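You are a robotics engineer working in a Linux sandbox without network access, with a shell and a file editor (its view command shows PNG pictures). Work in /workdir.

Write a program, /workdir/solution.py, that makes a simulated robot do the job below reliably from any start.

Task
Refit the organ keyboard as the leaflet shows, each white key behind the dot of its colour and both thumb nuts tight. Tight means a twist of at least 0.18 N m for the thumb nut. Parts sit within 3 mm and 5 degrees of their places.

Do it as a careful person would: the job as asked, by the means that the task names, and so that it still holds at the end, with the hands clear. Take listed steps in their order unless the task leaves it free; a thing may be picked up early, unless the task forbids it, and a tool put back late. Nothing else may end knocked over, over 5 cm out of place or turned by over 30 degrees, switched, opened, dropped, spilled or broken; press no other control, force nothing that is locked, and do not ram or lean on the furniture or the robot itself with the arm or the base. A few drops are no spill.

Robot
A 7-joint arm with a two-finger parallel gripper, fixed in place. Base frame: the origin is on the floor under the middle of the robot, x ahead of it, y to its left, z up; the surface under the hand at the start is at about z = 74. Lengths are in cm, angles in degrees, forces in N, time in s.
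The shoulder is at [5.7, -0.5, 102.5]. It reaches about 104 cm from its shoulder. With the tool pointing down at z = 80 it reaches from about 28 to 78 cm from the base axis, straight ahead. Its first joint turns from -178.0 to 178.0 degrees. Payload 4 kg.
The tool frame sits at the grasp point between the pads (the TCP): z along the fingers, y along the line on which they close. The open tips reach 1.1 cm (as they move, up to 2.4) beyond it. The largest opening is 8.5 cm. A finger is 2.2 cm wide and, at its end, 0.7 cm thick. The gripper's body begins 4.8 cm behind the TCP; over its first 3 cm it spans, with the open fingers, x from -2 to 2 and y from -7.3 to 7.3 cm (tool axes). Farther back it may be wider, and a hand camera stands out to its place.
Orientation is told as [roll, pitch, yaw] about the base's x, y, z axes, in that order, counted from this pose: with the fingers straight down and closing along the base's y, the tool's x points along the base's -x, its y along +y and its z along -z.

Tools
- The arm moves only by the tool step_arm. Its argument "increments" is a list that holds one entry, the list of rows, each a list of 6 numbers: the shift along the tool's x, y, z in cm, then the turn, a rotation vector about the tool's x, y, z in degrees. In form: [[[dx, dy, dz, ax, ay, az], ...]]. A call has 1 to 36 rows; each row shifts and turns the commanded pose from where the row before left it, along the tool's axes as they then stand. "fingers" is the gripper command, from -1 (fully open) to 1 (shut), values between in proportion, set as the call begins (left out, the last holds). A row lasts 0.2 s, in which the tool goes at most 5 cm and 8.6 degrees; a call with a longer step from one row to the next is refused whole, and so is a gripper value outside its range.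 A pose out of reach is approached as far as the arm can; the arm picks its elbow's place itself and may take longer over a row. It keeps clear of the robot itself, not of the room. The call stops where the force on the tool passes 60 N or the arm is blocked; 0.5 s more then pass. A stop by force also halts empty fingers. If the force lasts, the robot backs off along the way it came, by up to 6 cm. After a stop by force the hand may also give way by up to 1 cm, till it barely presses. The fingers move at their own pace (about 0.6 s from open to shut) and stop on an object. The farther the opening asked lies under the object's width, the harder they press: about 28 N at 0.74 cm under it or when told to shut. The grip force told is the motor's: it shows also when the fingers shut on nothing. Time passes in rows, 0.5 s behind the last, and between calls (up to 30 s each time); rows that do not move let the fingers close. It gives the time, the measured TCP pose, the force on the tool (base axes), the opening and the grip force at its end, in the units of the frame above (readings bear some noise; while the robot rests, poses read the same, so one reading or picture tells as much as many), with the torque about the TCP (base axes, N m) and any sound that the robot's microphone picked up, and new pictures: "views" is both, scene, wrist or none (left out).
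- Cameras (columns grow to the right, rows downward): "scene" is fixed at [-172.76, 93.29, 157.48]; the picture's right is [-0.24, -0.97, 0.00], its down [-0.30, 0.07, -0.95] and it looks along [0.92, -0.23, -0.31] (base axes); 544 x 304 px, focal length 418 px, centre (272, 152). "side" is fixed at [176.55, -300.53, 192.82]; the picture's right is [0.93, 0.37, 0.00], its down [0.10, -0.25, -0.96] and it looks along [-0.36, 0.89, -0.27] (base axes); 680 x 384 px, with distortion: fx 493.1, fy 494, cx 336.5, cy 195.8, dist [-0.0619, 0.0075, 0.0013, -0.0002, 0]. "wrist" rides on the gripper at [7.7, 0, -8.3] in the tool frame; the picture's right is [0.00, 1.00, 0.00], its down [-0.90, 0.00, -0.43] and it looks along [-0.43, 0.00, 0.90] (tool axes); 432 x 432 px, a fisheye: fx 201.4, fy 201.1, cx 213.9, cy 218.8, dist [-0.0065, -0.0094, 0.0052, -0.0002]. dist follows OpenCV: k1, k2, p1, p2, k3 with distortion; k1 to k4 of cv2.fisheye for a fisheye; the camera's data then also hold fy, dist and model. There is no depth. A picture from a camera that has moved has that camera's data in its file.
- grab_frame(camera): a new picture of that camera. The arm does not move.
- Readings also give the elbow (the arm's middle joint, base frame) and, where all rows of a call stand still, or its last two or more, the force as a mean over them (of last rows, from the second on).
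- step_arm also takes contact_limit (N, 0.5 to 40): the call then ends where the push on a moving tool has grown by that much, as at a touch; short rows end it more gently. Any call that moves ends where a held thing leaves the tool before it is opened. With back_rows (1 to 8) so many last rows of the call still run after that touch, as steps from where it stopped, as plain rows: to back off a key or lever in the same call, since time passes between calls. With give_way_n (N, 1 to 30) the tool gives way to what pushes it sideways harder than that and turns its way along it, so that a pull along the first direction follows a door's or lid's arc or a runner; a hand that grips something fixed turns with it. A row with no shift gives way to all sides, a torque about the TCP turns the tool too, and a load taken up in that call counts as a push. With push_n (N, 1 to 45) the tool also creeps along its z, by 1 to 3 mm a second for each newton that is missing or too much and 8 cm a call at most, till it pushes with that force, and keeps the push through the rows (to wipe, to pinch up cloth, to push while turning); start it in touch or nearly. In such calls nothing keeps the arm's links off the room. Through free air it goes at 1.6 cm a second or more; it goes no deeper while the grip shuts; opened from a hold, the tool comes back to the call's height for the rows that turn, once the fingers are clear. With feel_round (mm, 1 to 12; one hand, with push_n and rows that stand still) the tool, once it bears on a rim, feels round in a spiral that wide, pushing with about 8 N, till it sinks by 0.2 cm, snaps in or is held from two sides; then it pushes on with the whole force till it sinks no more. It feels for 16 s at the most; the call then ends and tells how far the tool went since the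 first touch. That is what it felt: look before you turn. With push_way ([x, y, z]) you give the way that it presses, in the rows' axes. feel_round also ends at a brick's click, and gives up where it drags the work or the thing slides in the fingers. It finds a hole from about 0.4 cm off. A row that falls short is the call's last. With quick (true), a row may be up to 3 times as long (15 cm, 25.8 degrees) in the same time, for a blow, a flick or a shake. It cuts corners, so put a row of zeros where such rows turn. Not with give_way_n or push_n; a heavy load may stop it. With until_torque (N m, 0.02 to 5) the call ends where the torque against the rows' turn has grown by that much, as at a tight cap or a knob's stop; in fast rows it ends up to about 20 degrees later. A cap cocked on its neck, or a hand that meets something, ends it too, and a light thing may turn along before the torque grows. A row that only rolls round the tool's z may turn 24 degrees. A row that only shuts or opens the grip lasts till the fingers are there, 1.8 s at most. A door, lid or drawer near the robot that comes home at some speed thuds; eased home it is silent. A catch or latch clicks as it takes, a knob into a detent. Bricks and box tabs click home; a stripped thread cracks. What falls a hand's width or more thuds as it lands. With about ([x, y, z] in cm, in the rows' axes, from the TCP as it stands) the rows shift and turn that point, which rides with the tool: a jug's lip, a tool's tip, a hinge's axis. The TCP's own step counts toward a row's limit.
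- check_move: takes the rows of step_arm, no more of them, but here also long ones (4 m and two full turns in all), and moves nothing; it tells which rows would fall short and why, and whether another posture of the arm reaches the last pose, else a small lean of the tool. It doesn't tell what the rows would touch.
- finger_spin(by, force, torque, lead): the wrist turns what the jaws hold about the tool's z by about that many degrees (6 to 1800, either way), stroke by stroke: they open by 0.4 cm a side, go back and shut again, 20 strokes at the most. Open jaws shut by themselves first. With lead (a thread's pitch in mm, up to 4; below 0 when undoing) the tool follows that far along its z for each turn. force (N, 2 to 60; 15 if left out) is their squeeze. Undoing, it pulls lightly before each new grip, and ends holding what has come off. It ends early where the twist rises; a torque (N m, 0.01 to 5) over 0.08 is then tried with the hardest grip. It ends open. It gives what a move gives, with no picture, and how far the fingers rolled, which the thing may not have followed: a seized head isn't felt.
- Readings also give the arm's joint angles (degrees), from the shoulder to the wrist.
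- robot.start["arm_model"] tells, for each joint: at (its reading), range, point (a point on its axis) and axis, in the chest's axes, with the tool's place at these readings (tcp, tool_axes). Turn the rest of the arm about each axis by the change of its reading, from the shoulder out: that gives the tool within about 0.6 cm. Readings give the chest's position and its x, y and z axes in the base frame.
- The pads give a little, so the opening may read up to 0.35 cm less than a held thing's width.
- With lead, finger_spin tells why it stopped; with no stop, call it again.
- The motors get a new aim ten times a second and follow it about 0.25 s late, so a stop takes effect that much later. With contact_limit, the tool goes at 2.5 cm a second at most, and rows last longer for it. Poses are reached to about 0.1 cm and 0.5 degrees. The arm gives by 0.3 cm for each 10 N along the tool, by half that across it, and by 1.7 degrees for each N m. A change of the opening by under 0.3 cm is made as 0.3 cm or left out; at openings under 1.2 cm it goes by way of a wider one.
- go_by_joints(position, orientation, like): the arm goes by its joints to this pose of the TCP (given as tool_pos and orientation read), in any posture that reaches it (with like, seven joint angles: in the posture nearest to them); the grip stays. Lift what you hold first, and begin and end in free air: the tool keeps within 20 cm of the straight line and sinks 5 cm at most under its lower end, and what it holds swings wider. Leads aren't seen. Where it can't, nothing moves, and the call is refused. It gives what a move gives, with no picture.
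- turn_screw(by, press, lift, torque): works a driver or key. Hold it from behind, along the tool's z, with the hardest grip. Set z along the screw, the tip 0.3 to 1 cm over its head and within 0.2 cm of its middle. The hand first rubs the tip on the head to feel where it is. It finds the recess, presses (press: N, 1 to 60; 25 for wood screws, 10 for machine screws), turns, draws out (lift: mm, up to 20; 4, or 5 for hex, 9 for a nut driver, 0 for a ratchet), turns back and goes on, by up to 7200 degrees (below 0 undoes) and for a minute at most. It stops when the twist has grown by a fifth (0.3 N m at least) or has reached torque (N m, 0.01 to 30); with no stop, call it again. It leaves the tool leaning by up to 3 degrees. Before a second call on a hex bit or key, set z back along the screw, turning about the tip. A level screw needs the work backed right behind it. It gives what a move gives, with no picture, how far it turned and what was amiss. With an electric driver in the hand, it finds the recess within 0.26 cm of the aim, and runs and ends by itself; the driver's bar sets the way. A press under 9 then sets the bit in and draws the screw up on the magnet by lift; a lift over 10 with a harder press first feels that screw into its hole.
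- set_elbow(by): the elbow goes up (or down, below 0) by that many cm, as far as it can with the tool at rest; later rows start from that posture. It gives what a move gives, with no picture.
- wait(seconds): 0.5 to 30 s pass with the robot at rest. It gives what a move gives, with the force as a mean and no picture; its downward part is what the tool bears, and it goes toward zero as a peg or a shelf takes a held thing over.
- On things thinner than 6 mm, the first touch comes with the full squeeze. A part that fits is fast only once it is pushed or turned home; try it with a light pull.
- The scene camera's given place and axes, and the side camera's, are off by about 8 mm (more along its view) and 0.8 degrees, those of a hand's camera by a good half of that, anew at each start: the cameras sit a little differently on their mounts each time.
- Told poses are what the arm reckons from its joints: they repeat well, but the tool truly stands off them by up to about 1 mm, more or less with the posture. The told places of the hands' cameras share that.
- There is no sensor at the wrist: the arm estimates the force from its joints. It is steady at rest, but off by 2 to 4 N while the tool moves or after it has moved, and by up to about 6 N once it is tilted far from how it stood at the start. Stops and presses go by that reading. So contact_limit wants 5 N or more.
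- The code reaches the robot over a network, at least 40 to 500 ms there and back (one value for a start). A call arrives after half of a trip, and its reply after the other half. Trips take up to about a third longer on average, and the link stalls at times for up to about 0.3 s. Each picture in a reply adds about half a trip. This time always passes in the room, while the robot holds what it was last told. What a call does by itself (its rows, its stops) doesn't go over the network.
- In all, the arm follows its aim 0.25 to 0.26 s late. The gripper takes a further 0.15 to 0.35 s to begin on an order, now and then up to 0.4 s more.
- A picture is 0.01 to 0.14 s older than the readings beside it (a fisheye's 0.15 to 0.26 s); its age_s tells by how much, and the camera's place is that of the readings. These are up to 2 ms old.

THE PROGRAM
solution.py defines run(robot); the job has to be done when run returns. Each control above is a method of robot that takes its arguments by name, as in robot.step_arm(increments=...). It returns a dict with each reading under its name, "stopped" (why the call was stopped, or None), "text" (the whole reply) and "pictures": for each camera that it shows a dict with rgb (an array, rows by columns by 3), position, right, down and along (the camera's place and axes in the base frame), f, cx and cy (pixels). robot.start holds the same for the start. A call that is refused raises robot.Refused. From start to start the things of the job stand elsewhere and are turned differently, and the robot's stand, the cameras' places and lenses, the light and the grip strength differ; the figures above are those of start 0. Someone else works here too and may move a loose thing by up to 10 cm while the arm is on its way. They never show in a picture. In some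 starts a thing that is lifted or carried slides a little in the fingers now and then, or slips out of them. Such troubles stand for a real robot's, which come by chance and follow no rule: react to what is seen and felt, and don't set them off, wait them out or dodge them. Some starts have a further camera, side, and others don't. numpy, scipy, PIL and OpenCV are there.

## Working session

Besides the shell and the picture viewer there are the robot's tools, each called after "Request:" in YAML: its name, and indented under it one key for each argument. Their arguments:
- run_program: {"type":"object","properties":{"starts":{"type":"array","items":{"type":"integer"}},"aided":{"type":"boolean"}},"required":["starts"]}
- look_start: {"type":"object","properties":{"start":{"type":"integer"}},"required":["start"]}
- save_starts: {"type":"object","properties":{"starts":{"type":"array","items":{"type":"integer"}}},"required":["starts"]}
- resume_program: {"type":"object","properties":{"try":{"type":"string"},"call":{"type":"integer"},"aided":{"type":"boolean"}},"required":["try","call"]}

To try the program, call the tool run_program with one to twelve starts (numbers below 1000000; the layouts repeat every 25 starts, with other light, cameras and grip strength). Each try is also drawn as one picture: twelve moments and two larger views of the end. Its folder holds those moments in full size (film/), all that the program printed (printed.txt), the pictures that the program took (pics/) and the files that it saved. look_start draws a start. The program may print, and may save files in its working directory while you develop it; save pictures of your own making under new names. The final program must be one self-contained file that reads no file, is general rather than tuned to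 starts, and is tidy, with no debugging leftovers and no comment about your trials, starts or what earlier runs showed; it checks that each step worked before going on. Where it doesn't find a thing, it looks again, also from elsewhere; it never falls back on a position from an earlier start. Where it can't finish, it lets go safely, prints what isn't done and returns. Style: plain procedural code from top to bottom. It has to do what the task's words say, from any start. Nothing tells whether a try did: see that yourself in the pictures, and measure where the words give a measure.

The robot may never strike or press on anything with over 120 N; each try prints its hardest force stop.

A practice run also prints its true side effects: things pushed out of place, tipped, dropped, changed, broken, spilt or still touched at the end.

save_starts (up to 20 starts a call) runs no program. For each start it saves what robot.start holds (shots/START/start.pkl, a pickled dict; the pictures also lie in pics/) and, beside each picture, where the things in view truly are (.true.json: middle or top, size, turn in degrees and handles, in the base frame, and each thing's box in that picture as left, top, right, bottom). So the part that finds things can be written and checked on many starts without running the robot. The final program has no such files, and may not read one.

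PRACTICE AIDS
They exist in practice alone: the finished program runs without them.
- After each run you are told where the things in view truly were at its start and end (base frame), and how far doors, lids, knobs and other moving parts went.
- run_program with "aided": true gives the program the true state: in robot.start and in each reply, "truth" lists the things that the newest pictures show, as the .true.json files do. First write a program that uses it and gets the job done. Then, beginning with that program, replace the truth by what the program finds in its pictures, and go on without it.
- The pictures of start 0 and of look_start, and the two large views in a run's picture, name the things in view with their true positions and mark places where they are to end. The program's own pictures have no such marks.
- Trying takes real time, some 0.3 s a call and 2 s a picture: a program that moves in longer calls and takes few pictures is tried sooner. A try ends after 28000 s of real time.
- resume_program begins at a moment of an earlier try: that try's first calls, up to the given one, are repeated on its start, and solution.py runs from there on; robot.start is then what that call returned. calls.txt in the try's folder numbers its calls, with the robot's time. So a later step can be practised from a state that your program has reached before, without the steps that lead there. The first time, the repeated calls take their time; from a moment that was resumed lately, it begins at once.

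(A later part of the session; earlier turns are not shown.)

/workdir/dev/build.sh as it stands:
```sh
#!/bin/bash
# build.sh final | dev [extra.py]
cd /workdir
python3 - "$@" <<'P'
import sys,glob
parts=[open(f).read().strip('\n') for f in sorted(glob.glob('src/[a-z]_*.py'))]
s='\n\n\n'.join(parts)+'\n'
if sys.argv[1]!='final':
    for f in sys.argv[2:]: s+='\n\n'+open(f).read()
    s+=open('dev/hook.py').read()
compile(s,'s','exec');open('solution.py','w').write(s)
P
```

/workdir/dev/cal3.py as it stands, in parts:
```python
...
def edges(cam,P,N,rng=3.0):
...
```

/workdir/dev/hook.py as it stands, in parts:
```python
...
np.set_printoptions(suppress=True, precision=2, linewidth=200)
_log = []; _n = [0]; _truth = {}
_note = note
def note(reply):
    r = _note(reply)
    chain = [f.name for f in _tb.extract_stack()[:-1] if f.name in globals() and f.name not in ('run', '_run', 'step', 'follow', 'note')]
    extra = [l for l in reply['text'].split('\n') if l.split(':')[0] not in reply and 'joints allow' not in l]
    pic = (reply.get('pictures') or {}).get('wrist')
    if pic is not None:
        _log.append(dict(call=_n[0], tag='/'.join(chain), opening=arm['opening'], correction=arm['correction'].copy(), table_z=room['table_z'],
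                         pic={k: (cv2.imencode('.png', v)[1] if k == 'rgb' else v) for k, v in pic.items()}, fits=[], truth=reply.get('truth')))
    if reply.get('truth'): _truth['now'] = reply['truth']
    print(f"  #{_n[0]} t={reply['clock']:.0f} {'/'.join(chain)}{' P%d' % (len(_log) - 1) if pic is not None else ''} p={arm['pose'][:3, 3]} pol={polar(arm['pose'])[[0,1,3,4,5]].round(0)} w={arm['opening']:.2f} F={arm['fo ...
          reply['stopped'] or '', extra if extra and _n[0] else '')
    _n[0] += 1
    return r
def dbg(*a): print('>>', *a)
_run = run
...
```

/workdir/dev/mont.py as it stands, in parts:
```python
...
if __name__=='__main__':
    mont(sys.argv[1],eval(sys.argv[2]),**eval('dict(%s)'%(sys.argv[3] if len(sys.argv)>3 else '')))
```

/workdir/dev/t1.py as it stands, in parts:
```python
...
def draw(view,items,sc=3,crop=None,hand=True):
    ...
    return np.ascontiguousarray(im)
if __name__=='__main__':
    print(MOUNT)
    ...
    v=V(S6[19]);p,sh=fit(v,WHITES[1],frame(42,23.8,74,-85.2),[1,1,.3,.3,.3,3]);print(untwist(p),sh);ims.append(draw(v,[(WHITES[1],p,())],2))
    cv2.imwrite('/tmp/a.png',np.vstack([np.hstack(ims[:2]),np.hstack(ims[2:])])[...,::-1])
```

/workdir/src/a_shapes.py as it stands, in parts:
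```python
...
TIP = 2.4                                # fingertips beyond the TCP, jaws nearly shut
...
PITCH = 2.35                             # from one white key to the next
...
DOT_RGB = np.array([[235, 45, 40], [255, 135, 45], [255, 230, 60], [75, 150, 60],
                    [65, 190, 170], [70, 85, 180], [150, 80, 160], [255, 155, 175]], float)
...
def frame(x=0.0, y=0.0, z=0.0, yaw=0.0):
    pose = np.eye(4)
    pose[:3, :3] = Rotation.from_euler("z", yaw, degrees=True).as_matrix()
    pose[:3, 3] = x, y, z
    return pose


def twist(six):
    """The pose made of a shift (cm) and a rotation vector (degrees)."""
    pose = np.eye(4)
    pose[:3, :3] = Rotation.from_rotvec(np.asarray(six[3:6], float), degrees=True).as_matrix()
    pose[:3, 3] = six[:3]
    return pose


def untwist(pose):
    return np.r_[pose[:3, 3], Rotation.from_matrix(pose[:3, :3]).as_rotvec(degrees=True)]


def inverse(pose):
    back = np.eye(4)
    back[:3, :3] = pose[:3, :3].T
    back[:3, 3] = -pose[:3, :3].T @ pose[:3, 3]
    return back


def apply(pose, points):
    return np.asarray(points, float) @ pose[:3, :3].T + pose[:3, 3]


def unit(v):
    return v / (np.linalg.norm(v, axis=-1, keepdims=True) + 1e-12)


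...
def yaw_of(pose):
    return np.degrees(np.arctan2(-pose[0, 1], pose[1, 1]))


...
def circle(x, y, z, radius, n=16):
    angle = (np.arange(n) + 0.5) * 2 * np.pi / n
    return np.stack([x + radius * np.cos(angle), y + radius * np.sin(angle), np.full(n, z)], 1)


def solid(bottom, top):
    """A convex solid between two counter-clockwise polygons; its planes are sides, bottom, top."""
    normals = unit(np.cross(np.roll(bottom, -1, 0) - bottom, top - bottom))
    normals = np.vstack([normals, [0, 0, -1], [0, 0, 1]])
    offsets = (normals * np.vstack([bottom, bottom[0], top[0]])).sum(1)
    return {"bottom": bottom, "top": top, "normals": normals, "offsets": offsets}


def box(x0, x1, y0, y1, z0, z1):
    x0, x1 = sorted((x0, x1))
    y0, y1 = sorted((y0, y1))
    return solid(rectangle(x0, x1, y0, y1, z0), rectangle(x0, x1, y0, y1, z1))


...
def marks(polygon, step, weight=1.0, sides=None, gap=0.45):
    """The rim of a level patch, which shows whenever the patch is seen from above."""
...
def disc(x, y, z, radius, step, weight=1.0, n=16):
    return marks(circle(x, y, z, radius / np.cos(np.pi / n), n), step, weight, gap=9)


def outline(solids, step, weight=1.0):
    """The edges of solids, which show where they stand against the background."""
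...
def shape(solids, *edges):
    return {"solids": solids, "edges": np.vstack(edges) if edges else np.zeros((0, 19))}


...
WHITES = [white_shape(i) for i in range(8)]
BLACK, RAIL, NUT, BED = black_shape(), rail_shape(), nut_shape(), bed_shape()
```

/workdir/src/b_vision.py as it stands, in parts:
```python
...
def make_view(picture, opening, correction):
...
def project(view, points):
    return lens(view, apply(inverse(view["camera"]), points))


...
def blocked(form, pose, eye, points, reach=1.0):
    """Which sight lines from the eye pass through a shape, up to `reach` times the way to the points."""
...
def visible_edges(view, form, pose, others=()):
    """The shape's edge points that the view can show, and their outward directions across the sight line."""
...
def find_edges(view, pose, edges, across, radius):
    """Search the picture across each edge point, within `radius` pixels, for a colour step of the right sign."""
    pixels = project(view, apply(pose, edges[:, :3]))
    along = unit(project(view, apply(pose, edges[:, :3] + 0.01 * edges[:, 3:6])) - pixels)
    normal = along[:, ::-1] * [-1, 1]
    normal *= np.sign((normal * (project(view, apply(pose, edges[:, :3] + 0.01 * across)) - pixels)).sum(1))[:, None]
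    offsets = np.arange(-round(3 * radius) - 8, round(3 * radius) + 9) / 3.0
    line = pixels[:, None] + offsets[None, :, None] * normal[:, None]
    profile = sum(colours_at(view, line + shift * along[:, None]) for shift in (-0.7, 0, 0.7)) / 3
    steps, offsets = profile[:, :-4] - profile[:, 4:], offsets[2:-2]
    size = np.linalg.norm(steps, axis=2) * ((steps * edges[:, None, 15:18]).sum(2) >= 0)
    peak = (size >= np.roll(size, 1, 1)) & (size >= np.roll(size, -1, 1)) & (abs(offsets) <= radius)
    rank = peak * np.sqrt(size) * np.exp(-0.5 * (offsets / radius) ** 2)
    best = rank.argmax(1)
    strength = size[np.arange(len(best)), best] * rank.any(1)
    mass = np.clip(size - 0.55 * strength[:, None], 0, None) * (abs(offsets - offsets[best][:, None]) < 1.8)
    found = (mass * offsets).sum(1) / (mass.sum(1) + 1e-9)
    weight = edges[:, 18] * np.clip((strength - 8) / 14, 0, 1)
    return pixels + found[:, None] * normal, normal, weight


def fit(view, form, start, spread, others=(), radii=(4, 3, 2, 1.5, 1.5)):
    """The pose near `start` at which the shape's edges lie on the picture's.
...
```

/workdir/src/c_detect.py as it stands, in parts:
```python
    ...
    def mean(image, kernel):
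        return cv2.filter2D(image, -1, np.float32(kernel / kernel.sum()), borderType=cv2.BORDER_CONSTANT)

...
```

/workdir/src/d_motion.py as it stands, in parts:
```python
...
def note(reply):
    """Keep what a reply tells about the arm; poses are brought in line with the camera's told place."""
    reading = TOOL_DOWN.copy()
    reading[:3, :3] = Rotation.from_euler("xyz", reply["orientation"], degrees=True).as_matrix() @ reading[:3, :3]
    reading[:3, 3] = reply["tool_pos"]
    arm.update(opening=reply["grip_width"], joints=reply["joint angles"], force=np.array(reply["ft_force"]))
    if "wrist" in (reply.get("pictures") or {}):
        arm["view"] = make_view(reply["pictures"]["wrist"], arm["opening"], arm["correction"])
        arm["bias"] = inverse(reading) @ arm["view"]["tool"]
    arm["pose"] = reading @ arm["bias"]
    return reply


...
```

```bash
cd /workdir && python3 - <<'E'
import re
s=open('dev/hook.py').read()
s=s.replace("_log = []; _n = [0]; _truth = {}","_log = []; _n = [0]; _truth = {}; _out = open('trace.txt', 'w', buffering=1)")
s=s.replace("extra if extra and _n[0] else '')","extra if extra and _n[0] else '', file=_out)")
s=s.replace("def dbg(*a): print('>>', *a)","def dbg(*a): print('>>', *a, file=_out)")
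s=s.replace("reply['stopped'] or ''","(reply['stopped'] or '')[:70]")
open('dev/hook.py','w').write(s)
E
cat > dev/lg.py <<'E'
import sys;sys.path.insert(0,'dev')
from t1 import *
def load(run):
    L=pickle.load(open(glob.glob(f'/workdir/runs/{run}*/log.pkl')[0],'rb'))
    for e in L: e['pic']['rgb']=cv2.imdecode(e['pic']['rgb'],1)
    return L
def V(e,cor=None): return make_view(e['pic'],e['opening'],e['correction'] if cor is None else cor)
def sheet(ims,cols,out='/tmp/a.png'):
    h=max(i.shape[0] for i in ims);w=max(i.shape[1] for i in ims)
    ims=[cv2.copyMakeBorder(i,0,h-i.shape[0],0,w-i.shape[1],0) for i in ims];ims+=[ims[0]*0]*(-len(ims)%cols)
    cv2.imwrite(out,np.vstack([np.hstack(ims[i:i+cols]) for i in range(0,len(ims),cols)])[...,::-1])
def label(im,t): cv2.putText(im,t,(4,14),0,.45,(255,255,0),1,cv2.LINE_AA);return im
def show(run,idx,sc=1,cols=4,crop=None):
    L=load(run);sheet([label(draw(V(L[i]),L[i]['fits'] and [(globals()[n] if isinstance(n,str) else WHITES[n],p,()) for n,p in L[i]['fits']] if sc>1 else [],sc,crop,False),f"P{i} #{L[i]['call']} {L[i]['tag'][-40:]}") for i in idx],cols)
if __name__=='__main__': show(sys.argv[1],eval(sys.argv[2]),**eval('dict(%s)'%(sys.argv[3] if len(sys.argv)>3 else '')))
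E
python3 dev/lg.py 008_start18 "range(1,17)"; head -30 runs/008_start18/printed.txt | cut -c1-170
```

```text
  #0 t=0 begin P0 p=[ 18.56  42.12 102.08] pol=[ 73.  44. 107.   0.   0.] w=8.53 F=[0. 0. 0.] j3,7=0,107  
  #1 t=2 travel/swing p=[ 19.11  44.11 102.07] pol=[73. 46. 90.  0.  0.] w=8.53 F=[-0.6 -0.4 -0.2] j3,7=3,91  
  #2 t=3 travel/swing p=[19.22 44.08 97.99] pol=[73. 46. 90. -0. -0.] w=8.53 F=[-1.1  0.   1.2] j3,7=2,90  
  #3 t=5 travel/swing p=[18.92 43.13 97.96] pol=[73. 45. 90.  0.  0.] w=8.53 F=[ 0.8  0.3 -0.7] j3,7=2,91  
  #4 t=11 travel/swing p=[ 34.93 -34.61  98.02] pol=[-50.  45.  90.   1.  -0.] w=8.53 F=[-0.2  0.1  0.3] j3,7=48,110  
  #5 t=12 look P1 p=[ 34.89 -34.46  98.09] pol=[-50.  45.  90.   0.   0.] w=8.53 F=[-0.1  0.3  0.3] j3,7=48,110  
  #6 t=14 travel/swing p=[ 44.99 -22.44  98.05] pol=[-30.  45.  90.  -0.  -0.] w=8.53 F=[-3.  -1.9  0.6] j3,7=41,107  
  #7 t=15 look P2 p=[ 44.99 -22.51  98.01] pol=[-30.  45.  90.  -0.  -0.] w=8.53 F=[-3.1 -1.9  0.5] j3,7=41,107  
  #8 t=18 travel/swing p=[50.24 -7.83 98.09] pol=[-10.  45.  90.  -0.  -0.] w=8.53 F=[-0.2 -1.   1.5] j3,7=34,104  
  #9 t=18 look P3 p=[50.24 -7.87 98.04] pol=[-10.  45.  90.   0.  -0.] w=8.53 F=[-0.2 -1.1  1.4] j3,7=34,104  
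  #10 t=21 travel/swing p=[50.27  7.87 98.07] pol=[10. 45. 90. -0.  0.] w=8.53 F=[-0.7 -0.1  0.4] j3,7=27,100  
  #11 t=22 look P4 p=[50.3   7.86 98.06] pol=[10. 45. 90. -0.  0.] w=8.53 F=[-1.  -0.2  0.6] j3,7=27,100  
  #12 t=24 travel/swing p=[44.86 22.54 98.11] pol=[30. 45. 90. -0. -0.] w=8.53 F=[-0.1 -0.9  0.2] j3,7=19,97  
  #13 t=25 look P5 p=[44.9  22.5  98.09] pol=[30. 45. 90.  0. -0.] w=8.53 F=[ 0.  -0.9  0.6] j3,7=19,98  
  #14 t=27 travel/swing p=[34.78 34.49 98.13] pol=[50. 45. 90. -0.  0.] w=8.53 F=[-0.8 -0.5  0. ] j3,7=12,94  
  #15 t=28 look P6 p=[34.85 34.45 98.08] pol=[50. 45. 90. -0.  0.] w=8.53 F=[-0.7 -0.8 -0.2] j3,7=12,94  
  #16 t=30 travel/swing p=[21.3  42.15 98.08] pol=[70. 45. 90.  0. -0.] w=8.53 F=[ 0.8 -1.1 -0.1] j3,7=4,92  
  #17 t=31 look P7 p=[21.35 42.14 98.1 ] pol=[70. 45. 90.  0. -0.] w=8.53 F=[ 0.9 -1.1 -0.1] j3,7=4,92  
  #18 t=33 travel/swing p=[ 5.98 44.94 97.97] pol=[90. 45. 90. -0.  0.] w=8.53 F=[-0.2 -0.2  0.3] j3,7=-4,88  
  #19 t=34 look P8 p=[ 6.04 44.97 97.96] pol=[90. 45. 90. -0.  0.] w=8.53 F=[-0.5 -0.2  0.3] j3,7=-4,88  
  #20 t=38 travel/swing p=[47.51 38.77 97.98] pol=[ 43.  57. 140.   0.   0.] w=8.53 F=[-1.8 -0.3 -1. ] j3,7=2,141  
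  #21 t=40 travel/swing p=[47.47 38.85 86.99] pol=[ 43.  57. 140.   0.  -0.] w=8.53 F=[-1.9 -0.7 -0.5] j3,7=2,141  
  #22 t=41 look P9 p=[47.5  38.86 87.05] pol=[ 43.  57. 140.   0.  -0.] w=8.53 F=[-2.  -0.7 -0.6] j3,7=2,141  
  #23 t=44 travel/swing p=[47.55 38.74 87.03] pol=[43. 57. 70.  0.  0.] w=8.53 F=[-1.1  0.5 -0.2] j3,7=18,80  
  #24 t=45 look P10 p=[47.5  38.76 87.04] pol=[43. 57. 70.  0.  0.] w=8.53 F=[-1.   0.6 -0.2] j3,7=18,80  
  #25 t=49 travel/swing p=[47.52 38.79 87.03] pol=[43. 57.  0. -0. -0.] w=8.53 F=[-1.   0.   0.6] j3,7=36,20  
  #26 t=50 look P11 p=[47.48 38.79 87.06] pol=[43. 57.  0. -0. -0.] w=8.53 F=[-1.1 -0.1  0.5] j3,7=36,20  
  #27 t=53 travel/swing p=[47.53 38.79 87.02] pol=[ 43.  57. -70.  -0.  -0.] w=8.53 F=[0.  1.1 0. ] j3,7=52,-42  
  #28 t=54 look P12 p=[47.47 38.82 87.06] pol=[ 43.  57. -70.  -0.  -0.] w=8.53 F=[0.2 1.2 0. ] j3,7=52,-42  
  #29 t=57 travel/swing p=[47.53 38.73 87.08] pol=[  43.   57. -140.   -0.   -0.] w=8.53 F=[-0.6 -0.6 -0.5] j3,7=66,-105  
```

View /tmp/a.png

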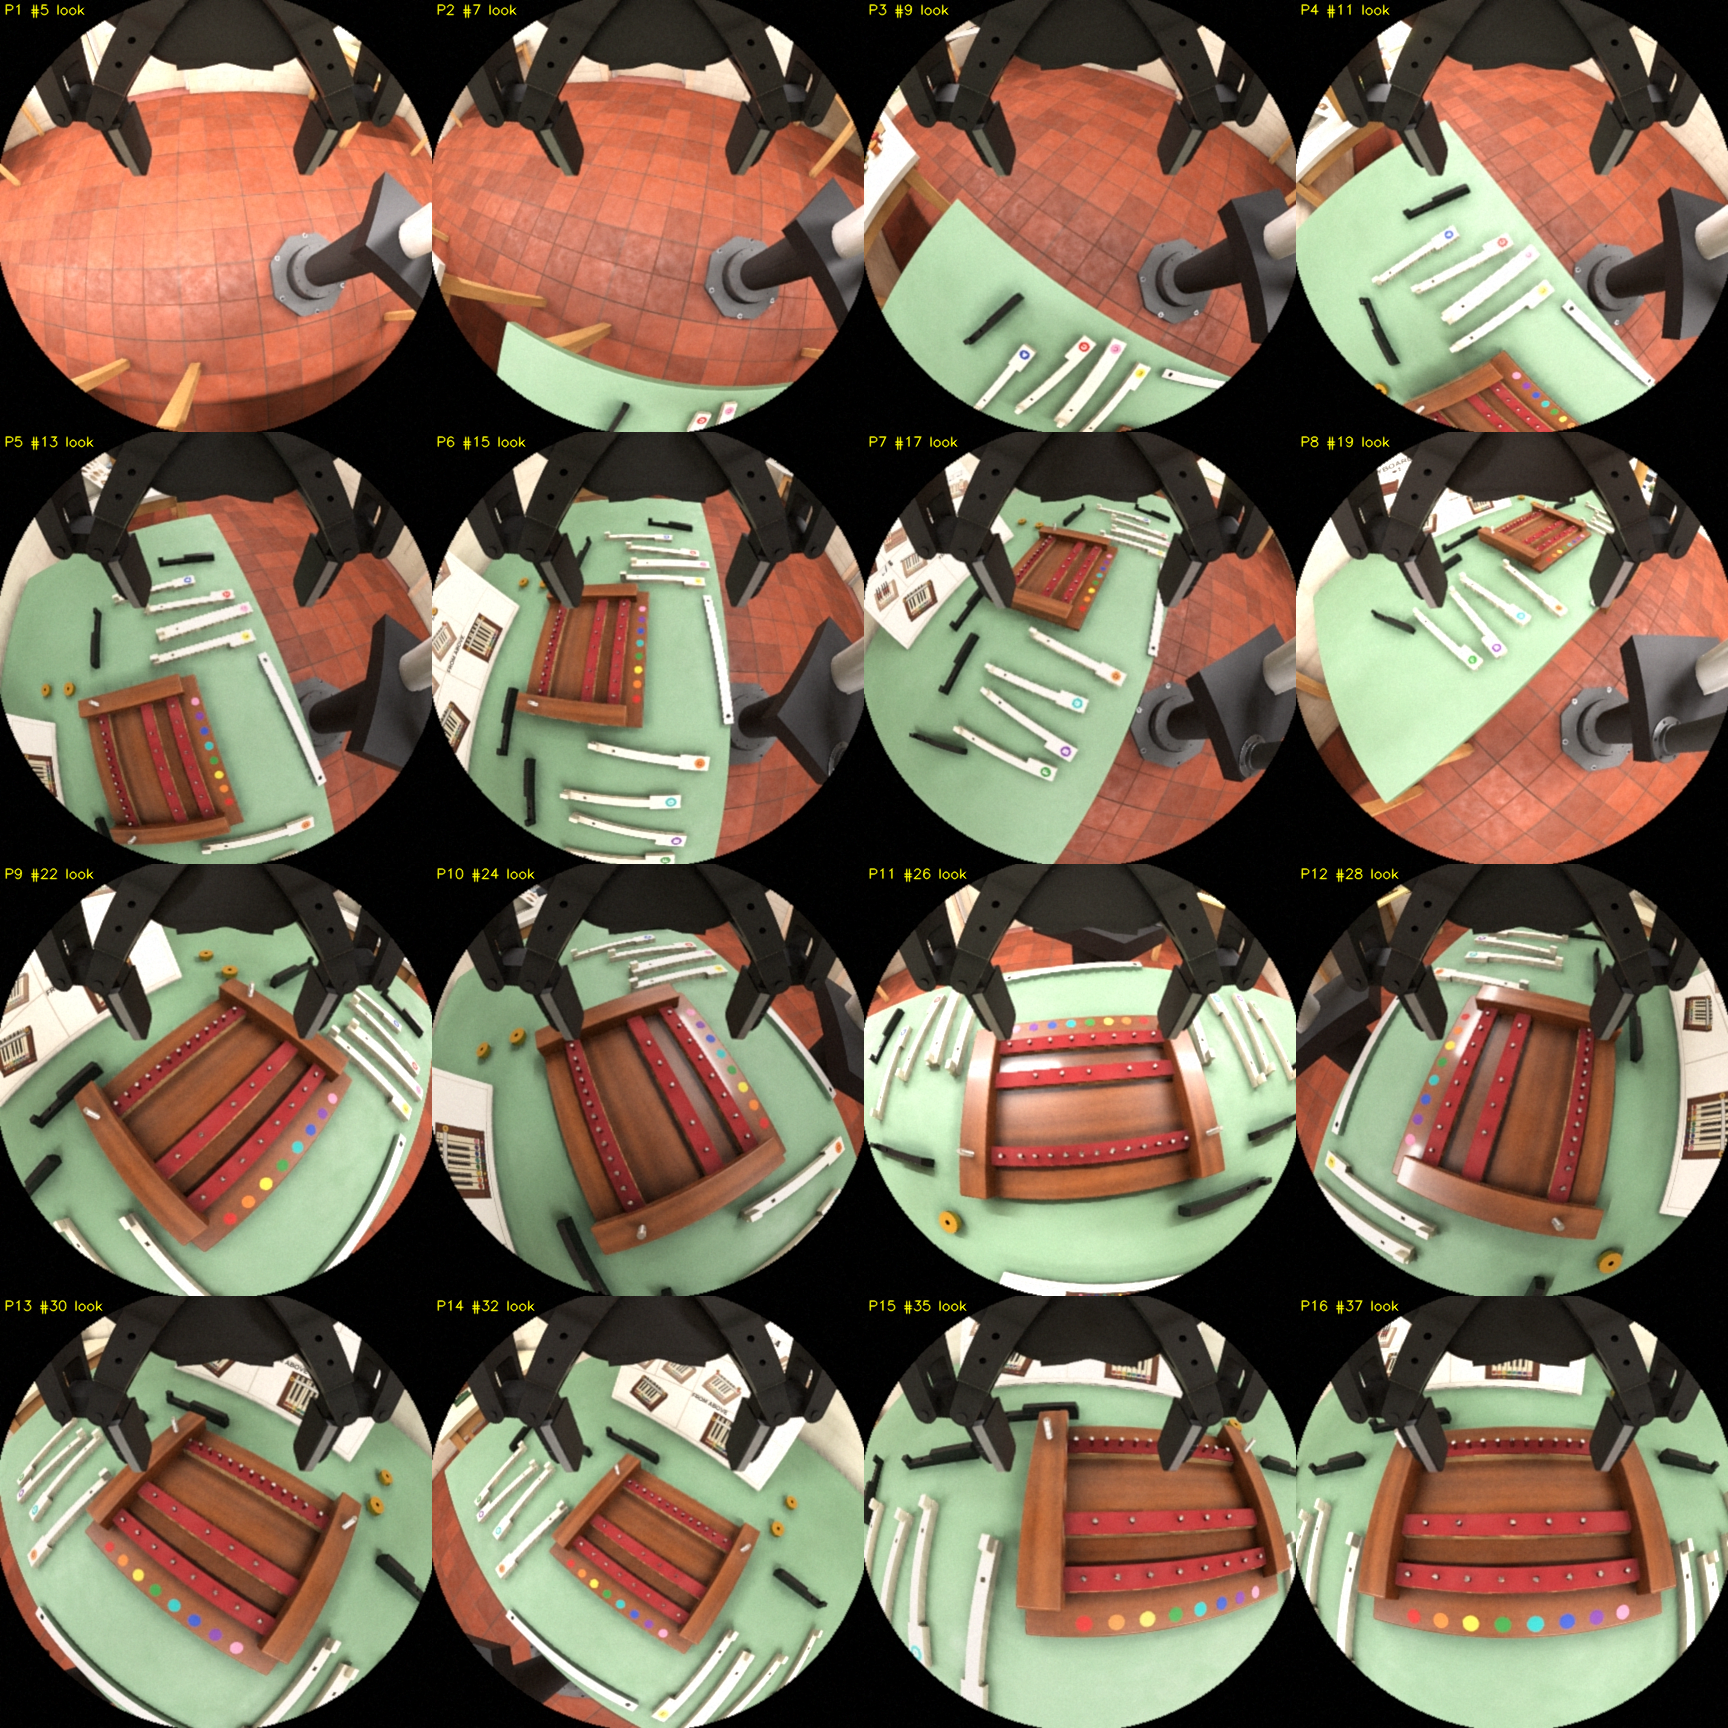

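```bash
cd /workdir && python3 dev/lg.py 008_start10 "[16,19,11,24]" "sc=3,cols=2,crop=(60,90,380,330)"
```

```text
(no output)
```

View /tmp/a.png

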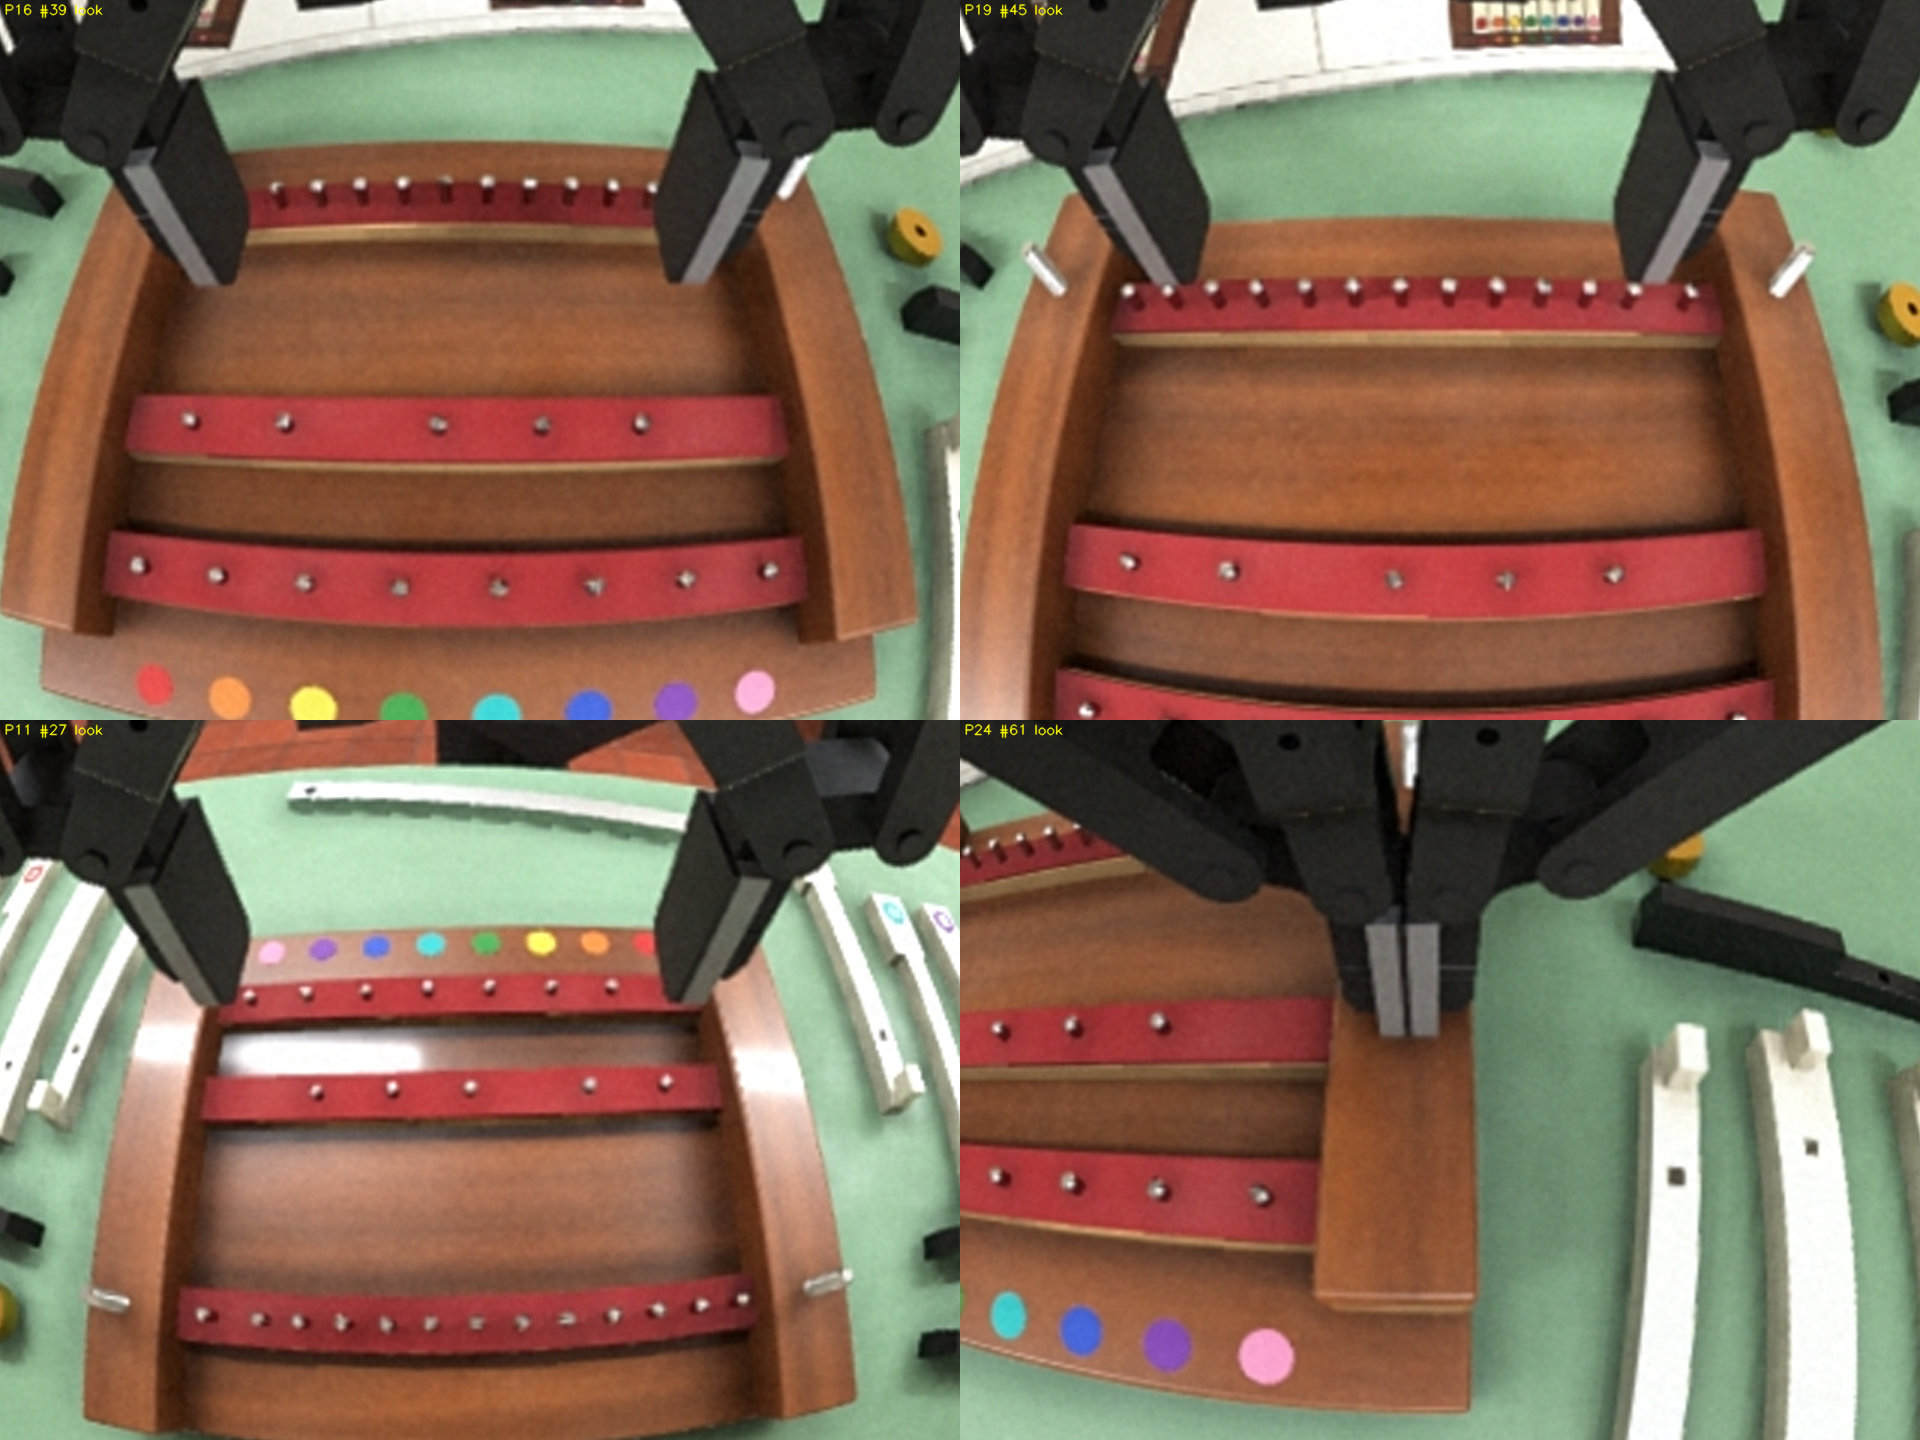

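```bash
cd /workdir && python3 - <<'E'
s=open('src/b_vision.py').read()
s=s.replace("""    size = np.linalg.norm(steps, axis=2) * ((steps * edges[:, None, 15:18]).sum(2) >= 0)
""","""    size = np.clip((steps * unit(edges[:, None, 15:18])).sum(2), 0, None)
""")
s=s.replace("np.clip((strength - 8) / 14, 0, 1)","np.clip((strength - 6) / 10, 0, 1)")
open('src/b_vision.py','w').write(s)
E
cat > dev/ba.py <<'E'
import sys;sys.path.insert(0,'dev')
from lg import *
par=dict(W=12.6,yf=-10.35,yb=10.35,zb=1.38,ci=9.6,cyf=-8.15,cz=3.65,fz=2.35,ft=.12,f1=-6.05,f2=-1.85,f3=6.15,fw=.9,dz=1.42,dy=-9.35,dr=.6,sx=11.17,sy=6.15,sr=.3,sz=6.0,z0=0.0)
names=list(par)
WOOD=np.array([150,85,50.])
def model(v):
    p=type('P',(),dict(zip(names,v)))
    base=box(-p.W,p.W,p.yf,p.yb,p.z0,p.zb)
    cheeks=[box(s*p.ci,s*p.W,p.cyf,p.yb,p.zb,p.cz) for s in(-1,1)]
    felts=[box(-p.ci,p.ci,y-p.fw,y+p.fw,p.fz-p.ft,p.fz) for y in(p.f1,p.f2,p.f3)]
    studs=[solid(circle(s*p.sx,p.sy,p.cz,p.sr),circle(s*p.sx,p.sy,p.sz,p.sr)) for s in(-1,1)]
    dots=[disc((i-3.5)*PITCH,p.dy,p.dz,p.dr,DOT_RGB[i]-WOOD,1.5) for i in range(8)]
    ends=[marks(f['top'],(1,-1.8,0),.7,sides=(1,3)) for f in felts]
    G=[outline([base]+cheeks,(1,-.8,0),.5),outline(felts,(1,-1.8,0),.7),np.vstack(ends),np.vstack(dots),outline(studs,(0,.5,1),.5)]
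    E=np.vstack([np.c_[g,np.full(len(g),k)] for k,g in enumerate(G)]);E=np.c_[E,np.arange(len(E))]
    return dict(solids=[base]+cheeks+felts+studs,edges=E,soft=felts)
def vis(v,form,pose):
    e=form['edges'];a=dict(solids=form['solids'],edges=e[(e[:,19]==0)|(e[:,19]==2)|(e[:,19]==3)])
    out=[visible_edges(v,a,pose)]
    for g,own in((1,form['solids'][3:6]),(4,form['solids'][6:])):
        E,A=visible_edges(v,dict(solids=own,edges=e[e[:,19]==g]),pose)
        k=~blocked(form,pose,v['camera'][:3,3],apply(pose,E[:,:3]),.99);out.append((E[k],A[k]))
    return np.vstack([o[0] for o in out]),np.vstack([o[1] for o in out])
if __name__=='__main__':
    views=[]
    for run in('008_start10','008_start19','008_start2/','008_start18'):
        L=load(run.rstrip('/')+('' if run[-1]!='/' else '')) if run[-1]!='/' else load('008_start2')
        t=[t for e in L for t in e['truth'] or [] if t['name']=='key bed'][0];b=frame(*t['centre'][:2],74,t['yaw'])
        for i in range(9,24):
            v=V(L[i]);p,sh=fit(v,BED,b,[.5,.5,.5,1,1,1],(),(9,7,5,3,2));p,sh=fit(v,BED,p,[.5,.5,.5,1,1,1])
            if sh>.5: views.append([v,p,run,i])
    print(len(views));x=np.array([par[k] for k in names]);x0=x.copy()
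    for it,rad in enumerate((3,2,2,1.5,1.5,1.5)):
        M=model(x);D=[(model(x+1e-5*e)['edges'][:,:3]-M['edges'][:,:3])/1e-5 for e in np.eye(len(x))]
        H=np.eye(len(x))/.3**2;g=(x-x0)/.3**2;back=[];allr=[]
        for v,p,run,i in views:
            e,a=vis(v,M,p);t,n,w=find_edges(v,p,e,a,rad);ids=e[:,20].astype(int)
            f=lambda P,q:((project(v,apply(q,P))-t)*n).sum(1)
            r=f(e[:,:3],p);A=np.stack([(f(e[:,:3]+1e-4*d[ids],p)-r)/1e-4 for d in D],1);B=np.stack([(f(e[:,:3],p@twist(1e-4*k))-r)/1e-4 for k in np.eye(6)],1)
            W=(w/.5)**2/(1+(r/(.25*rad))**2);Bi=np.linalg.inv(B.T@(W[:,None]*B)+1e-3*np.eye(6));AB=A.T@(W[:,None]*B)
            H+=A.T@(W[:,None]*A)-AB@Bi@AB.T;g+=A.T@(W*r)-AB@Bi@(B.T@(W*r));back.append((Bi,AB,B.T@(W*r)));allr.append(np.c_[r,w,e[:,19]])
        dx=-np.linalg.solve(H,g);x=x+dx
        for vw,(Bi,AB,gb) in zip(views,back): vw[1]=vw[1]@twist(-Bi@(gb+AB.T@dx))
        R=np.vstack(allr);print({k:round(float(a),3) for k,a in zip(names,x)},[(round(np.median(abs(R[(R[:,2]==k)&(R[:,1]>.2),0])),2),round((R[R[:,2]==k,1]>.2).mean(),2)) for k in range(5)] if it==5 else '')
    for run in('008_start10','008_start19'):
        vs=[q for q in views if q[2]==run]
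        def res(z): return np.concatenate([untwist(inverse(frame(*z[6:10]))@v['told']@twist(z[:6])@inverse(v['camera'])@p)/[.05,.05,.05,.1,.1,.1] for v,p,_,_ in vs]+[[(z[8]-74)/.01]])
        z=least_squares(res,np.r_[np.zeros(6),vs[0][1][:3,3],yaw_of(vs[0][1])]).x;print(z);print((res(z)[:-1].reshape(-1,6)*[.05,.05,.05,.1,.1,.1]).T.round(2))
    pickle.dump(x,open('/tmp/bedx.pkl','wb'))
E
python3 dev/ba.py 2>&1 | sed 's/np.float64//g'
```

```text
60
Traceback (most recent call last):
  File "/workdir/dev/ba.py", line 34, in <module>
    M=model(x);D=[(model(x+1e-5*e)['edges'][:,:3]-M['edges'][:,:3])/1e-5 for e in np.eye(len(x))]
                   ~~~~~~~~~~~~~~~~~~~~~~~~~~~~~~^~~~~~~~~~~~~~~~~
ValueError: operands could not be broadcast together with shapes (1766,3) (1770,3) 
```

```bash
cd /workdir && sed -i 's/x=np.array(\[par\[k\] for k in names\]);x0/x=np.array([par[k] for k in names])+np.random.RandomState(0).rand(len(names))*.002;x0/' dev/ba.py && python3 dev/ba.py 2>&1 | sed 's/np.float64//g'
```

```text
60
{'W': 12.558, 'yf': -10.369, 'yb': 10.286, 'zb': 1.362, 'ci': 9.628, 'cyf': -8.153, 'cz': 3.681, 'fz': 2.422, 'ft': 0.121, 'f1': -5.999, 'f2': -1.796, 'f3': 6.123, 'fw': 0.9, 'dz': 1.483, 'dy': -9.308, 'dr': 0.589, 'sx': 11.145, 'sy': 6.125, 'sr': 0.266, 'sz': 5.858, 'z0': 0.002} 
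{'W': 12.557, 'yf': -10.37, 'yb': 10.273, 'zb': 1.367, 'ci': 9.639, 'cyf': -8.158, 'cz': 3.677, 'fz': 2.43, 'ft': 0.125, 'f1': -5.99, 'f2': -1.786, 'f3': 6.121, 'fw': 0.9, 'dz': 1.491, 'dy': -9.304, 'dr': 0.594, 'sx': 11.14, 'sy': 6.124, 'sr': 0.261, 'sz': 5.842, 'z0': 0.002} 
{'W': 12.558, 'yf': -10.369, 'yb': 10.27, 'zb': 1.368, 'ci': 9.654, 'cyf': -8.161, 'cz': 3.676, 'fz': 2.433, 'ft': 0.127, 'f1': -5.987, 'f2': -1.783, 'f3': 6.121, 'fw': 0.9, 'dz': 1.493, 'dy': -9.303, 'dr': 0.595, 'sx': 11.139, 'sy': 6.122, 'sr': 0.258, 'sz': 5.837, 'z0': 0.002} 
{'W': 12.558, 'yf': -10.369, 'yb': 10.268, 'zb': 1.369, 'ci': 9.655, 'cyf': -8.163, 'cz': 3.674, 'fz': 2.434, 'ft': 0.129, 'f1': -5.986, 'f2': -1.782, 'f3': 6.121, 'fw': 0.9, 'dz': 1.494, 'dy': -9.302, 'dr': 0.596, 'sx': 11.138, 'sy': 6.122, 'sr': 0.258, 'sz': 5.836, 'z0': 0.002} 
{'W': 12.558, 'yf': -10.369, 'yb': 10.267, 'zb': 1.37, 'ci': 9.656, 'cyf': -8.164, 'cz': 3.674, 'fz': 2.435, 'ft': 0.131, 'f1': -5.986, 'f2': -1.781, 'f3': 6.121, 'fw': 0.9, 'dz': 1.494, 'dy': -9.302, 'dr': 0.596, 'sx': 11.138, 'sy': 6.122, 'sr': 0.258, 'sz': 5.835, 'z0': 0.002} 
{'W': 12.558, 'yf': -10.369, 'yb': 10.267, 'zb': 1.37, 'ci': 9.658, 'cyf': -8.164, 'cz': 3.674, 'fz': 2.435, 'ft': 0.132, 'f1': -5.986, 'f2': -1.781, 'f3': 6.121, 'fw': 0.9, 'dz': 1.494, 'dy': -9.302, 'dr': 0.596, 'sx': 11.137, 'sy': 6.122, 'sr': 0.258, 'sz': 5.834, 'z0': 0.002} [((0.12), (0.97)), ((0.23), (0.83)), ((0.86), (0.14)), ((0.11), (0.98)), ((0.32), (0.85))]
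[ -0.394   0.396   0.1    -0.325  -0.298   0.158  44.011  42.976  74.    -40.434]
[[ 0.   -0.02  0.01  0.    0.    0.    0.    0.01 -0.   -0.    0.   -0.02  0.   -0.01  0.01]
 [ 0.    0.   -0.01 -0.01 -0.    0.02 -0.01 -0.01  0.    0.01  0.    0.01  0.    0.01 -0.01]
 [-0.03  0.01 -0.03 -0.   -0.02  0.02 -0.01  0.02  0.01  0.01  0.   -0.01 -0.01  0.01  0.04]
 [-0.05 -0.12 -0.03  0.06  0.03  0.01 -0.04 -0.02  0.02 -0.01 -0.02  0.03 -0.12  0.02 -0.01]
 [ 0.03  0.09  0.19  0.16  0.05  0.01  0.04  0.08  0.08  0.14  0.02 -0.04 -0.04 -0.    0.11]
 [-0.04 -0.03 -0.05 -0.06  0.02  0.05  0.01 -0.    0.04  0.01  0.01  0.04  0.   -0.01  0.01]]
[-0.341  0.458  0.585 -0.307 -0.045  0.06  43.524 46.748 74.    52.083]
[[ 0.01 -0.01  0.01  0.    0.03  0.02 -0.01 -0.02 -0.   -0.01 -0.02 -0.01  0.01 -0.02  0.02]
 [ 0.01  0.01  0.01  0.02 -0.   -0.01  0.    0.01 -0.   -0.01 -0.02 -0.01  0.01 -0.01 -0.01]
 [-0.   -0.02 -0.02 -0.01 -0.01 -0.    0.02 -0.   -0.    0.01  0.01 -0.02  0.01  0.02  0.01]
 [ 0.39  0.31  0.19  0.08 -0.01 -0.01  0.03 -0.06 -0.06  0.21  0.14  0.25  0.04  0.07  0.02]
 [ 0.18  0.1   0.01  0.03 -0.04  0.14 -0.04  0.02  0.11  0.04  0.01  0.01 -0.08 -0.04  0.19]
 [ 0.   -0.02 -0.07  0.03 -0.05  0.02  0.    0.03  0.02  0.03  0.04  0.   -0.   -0.01 -0.02]]
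```

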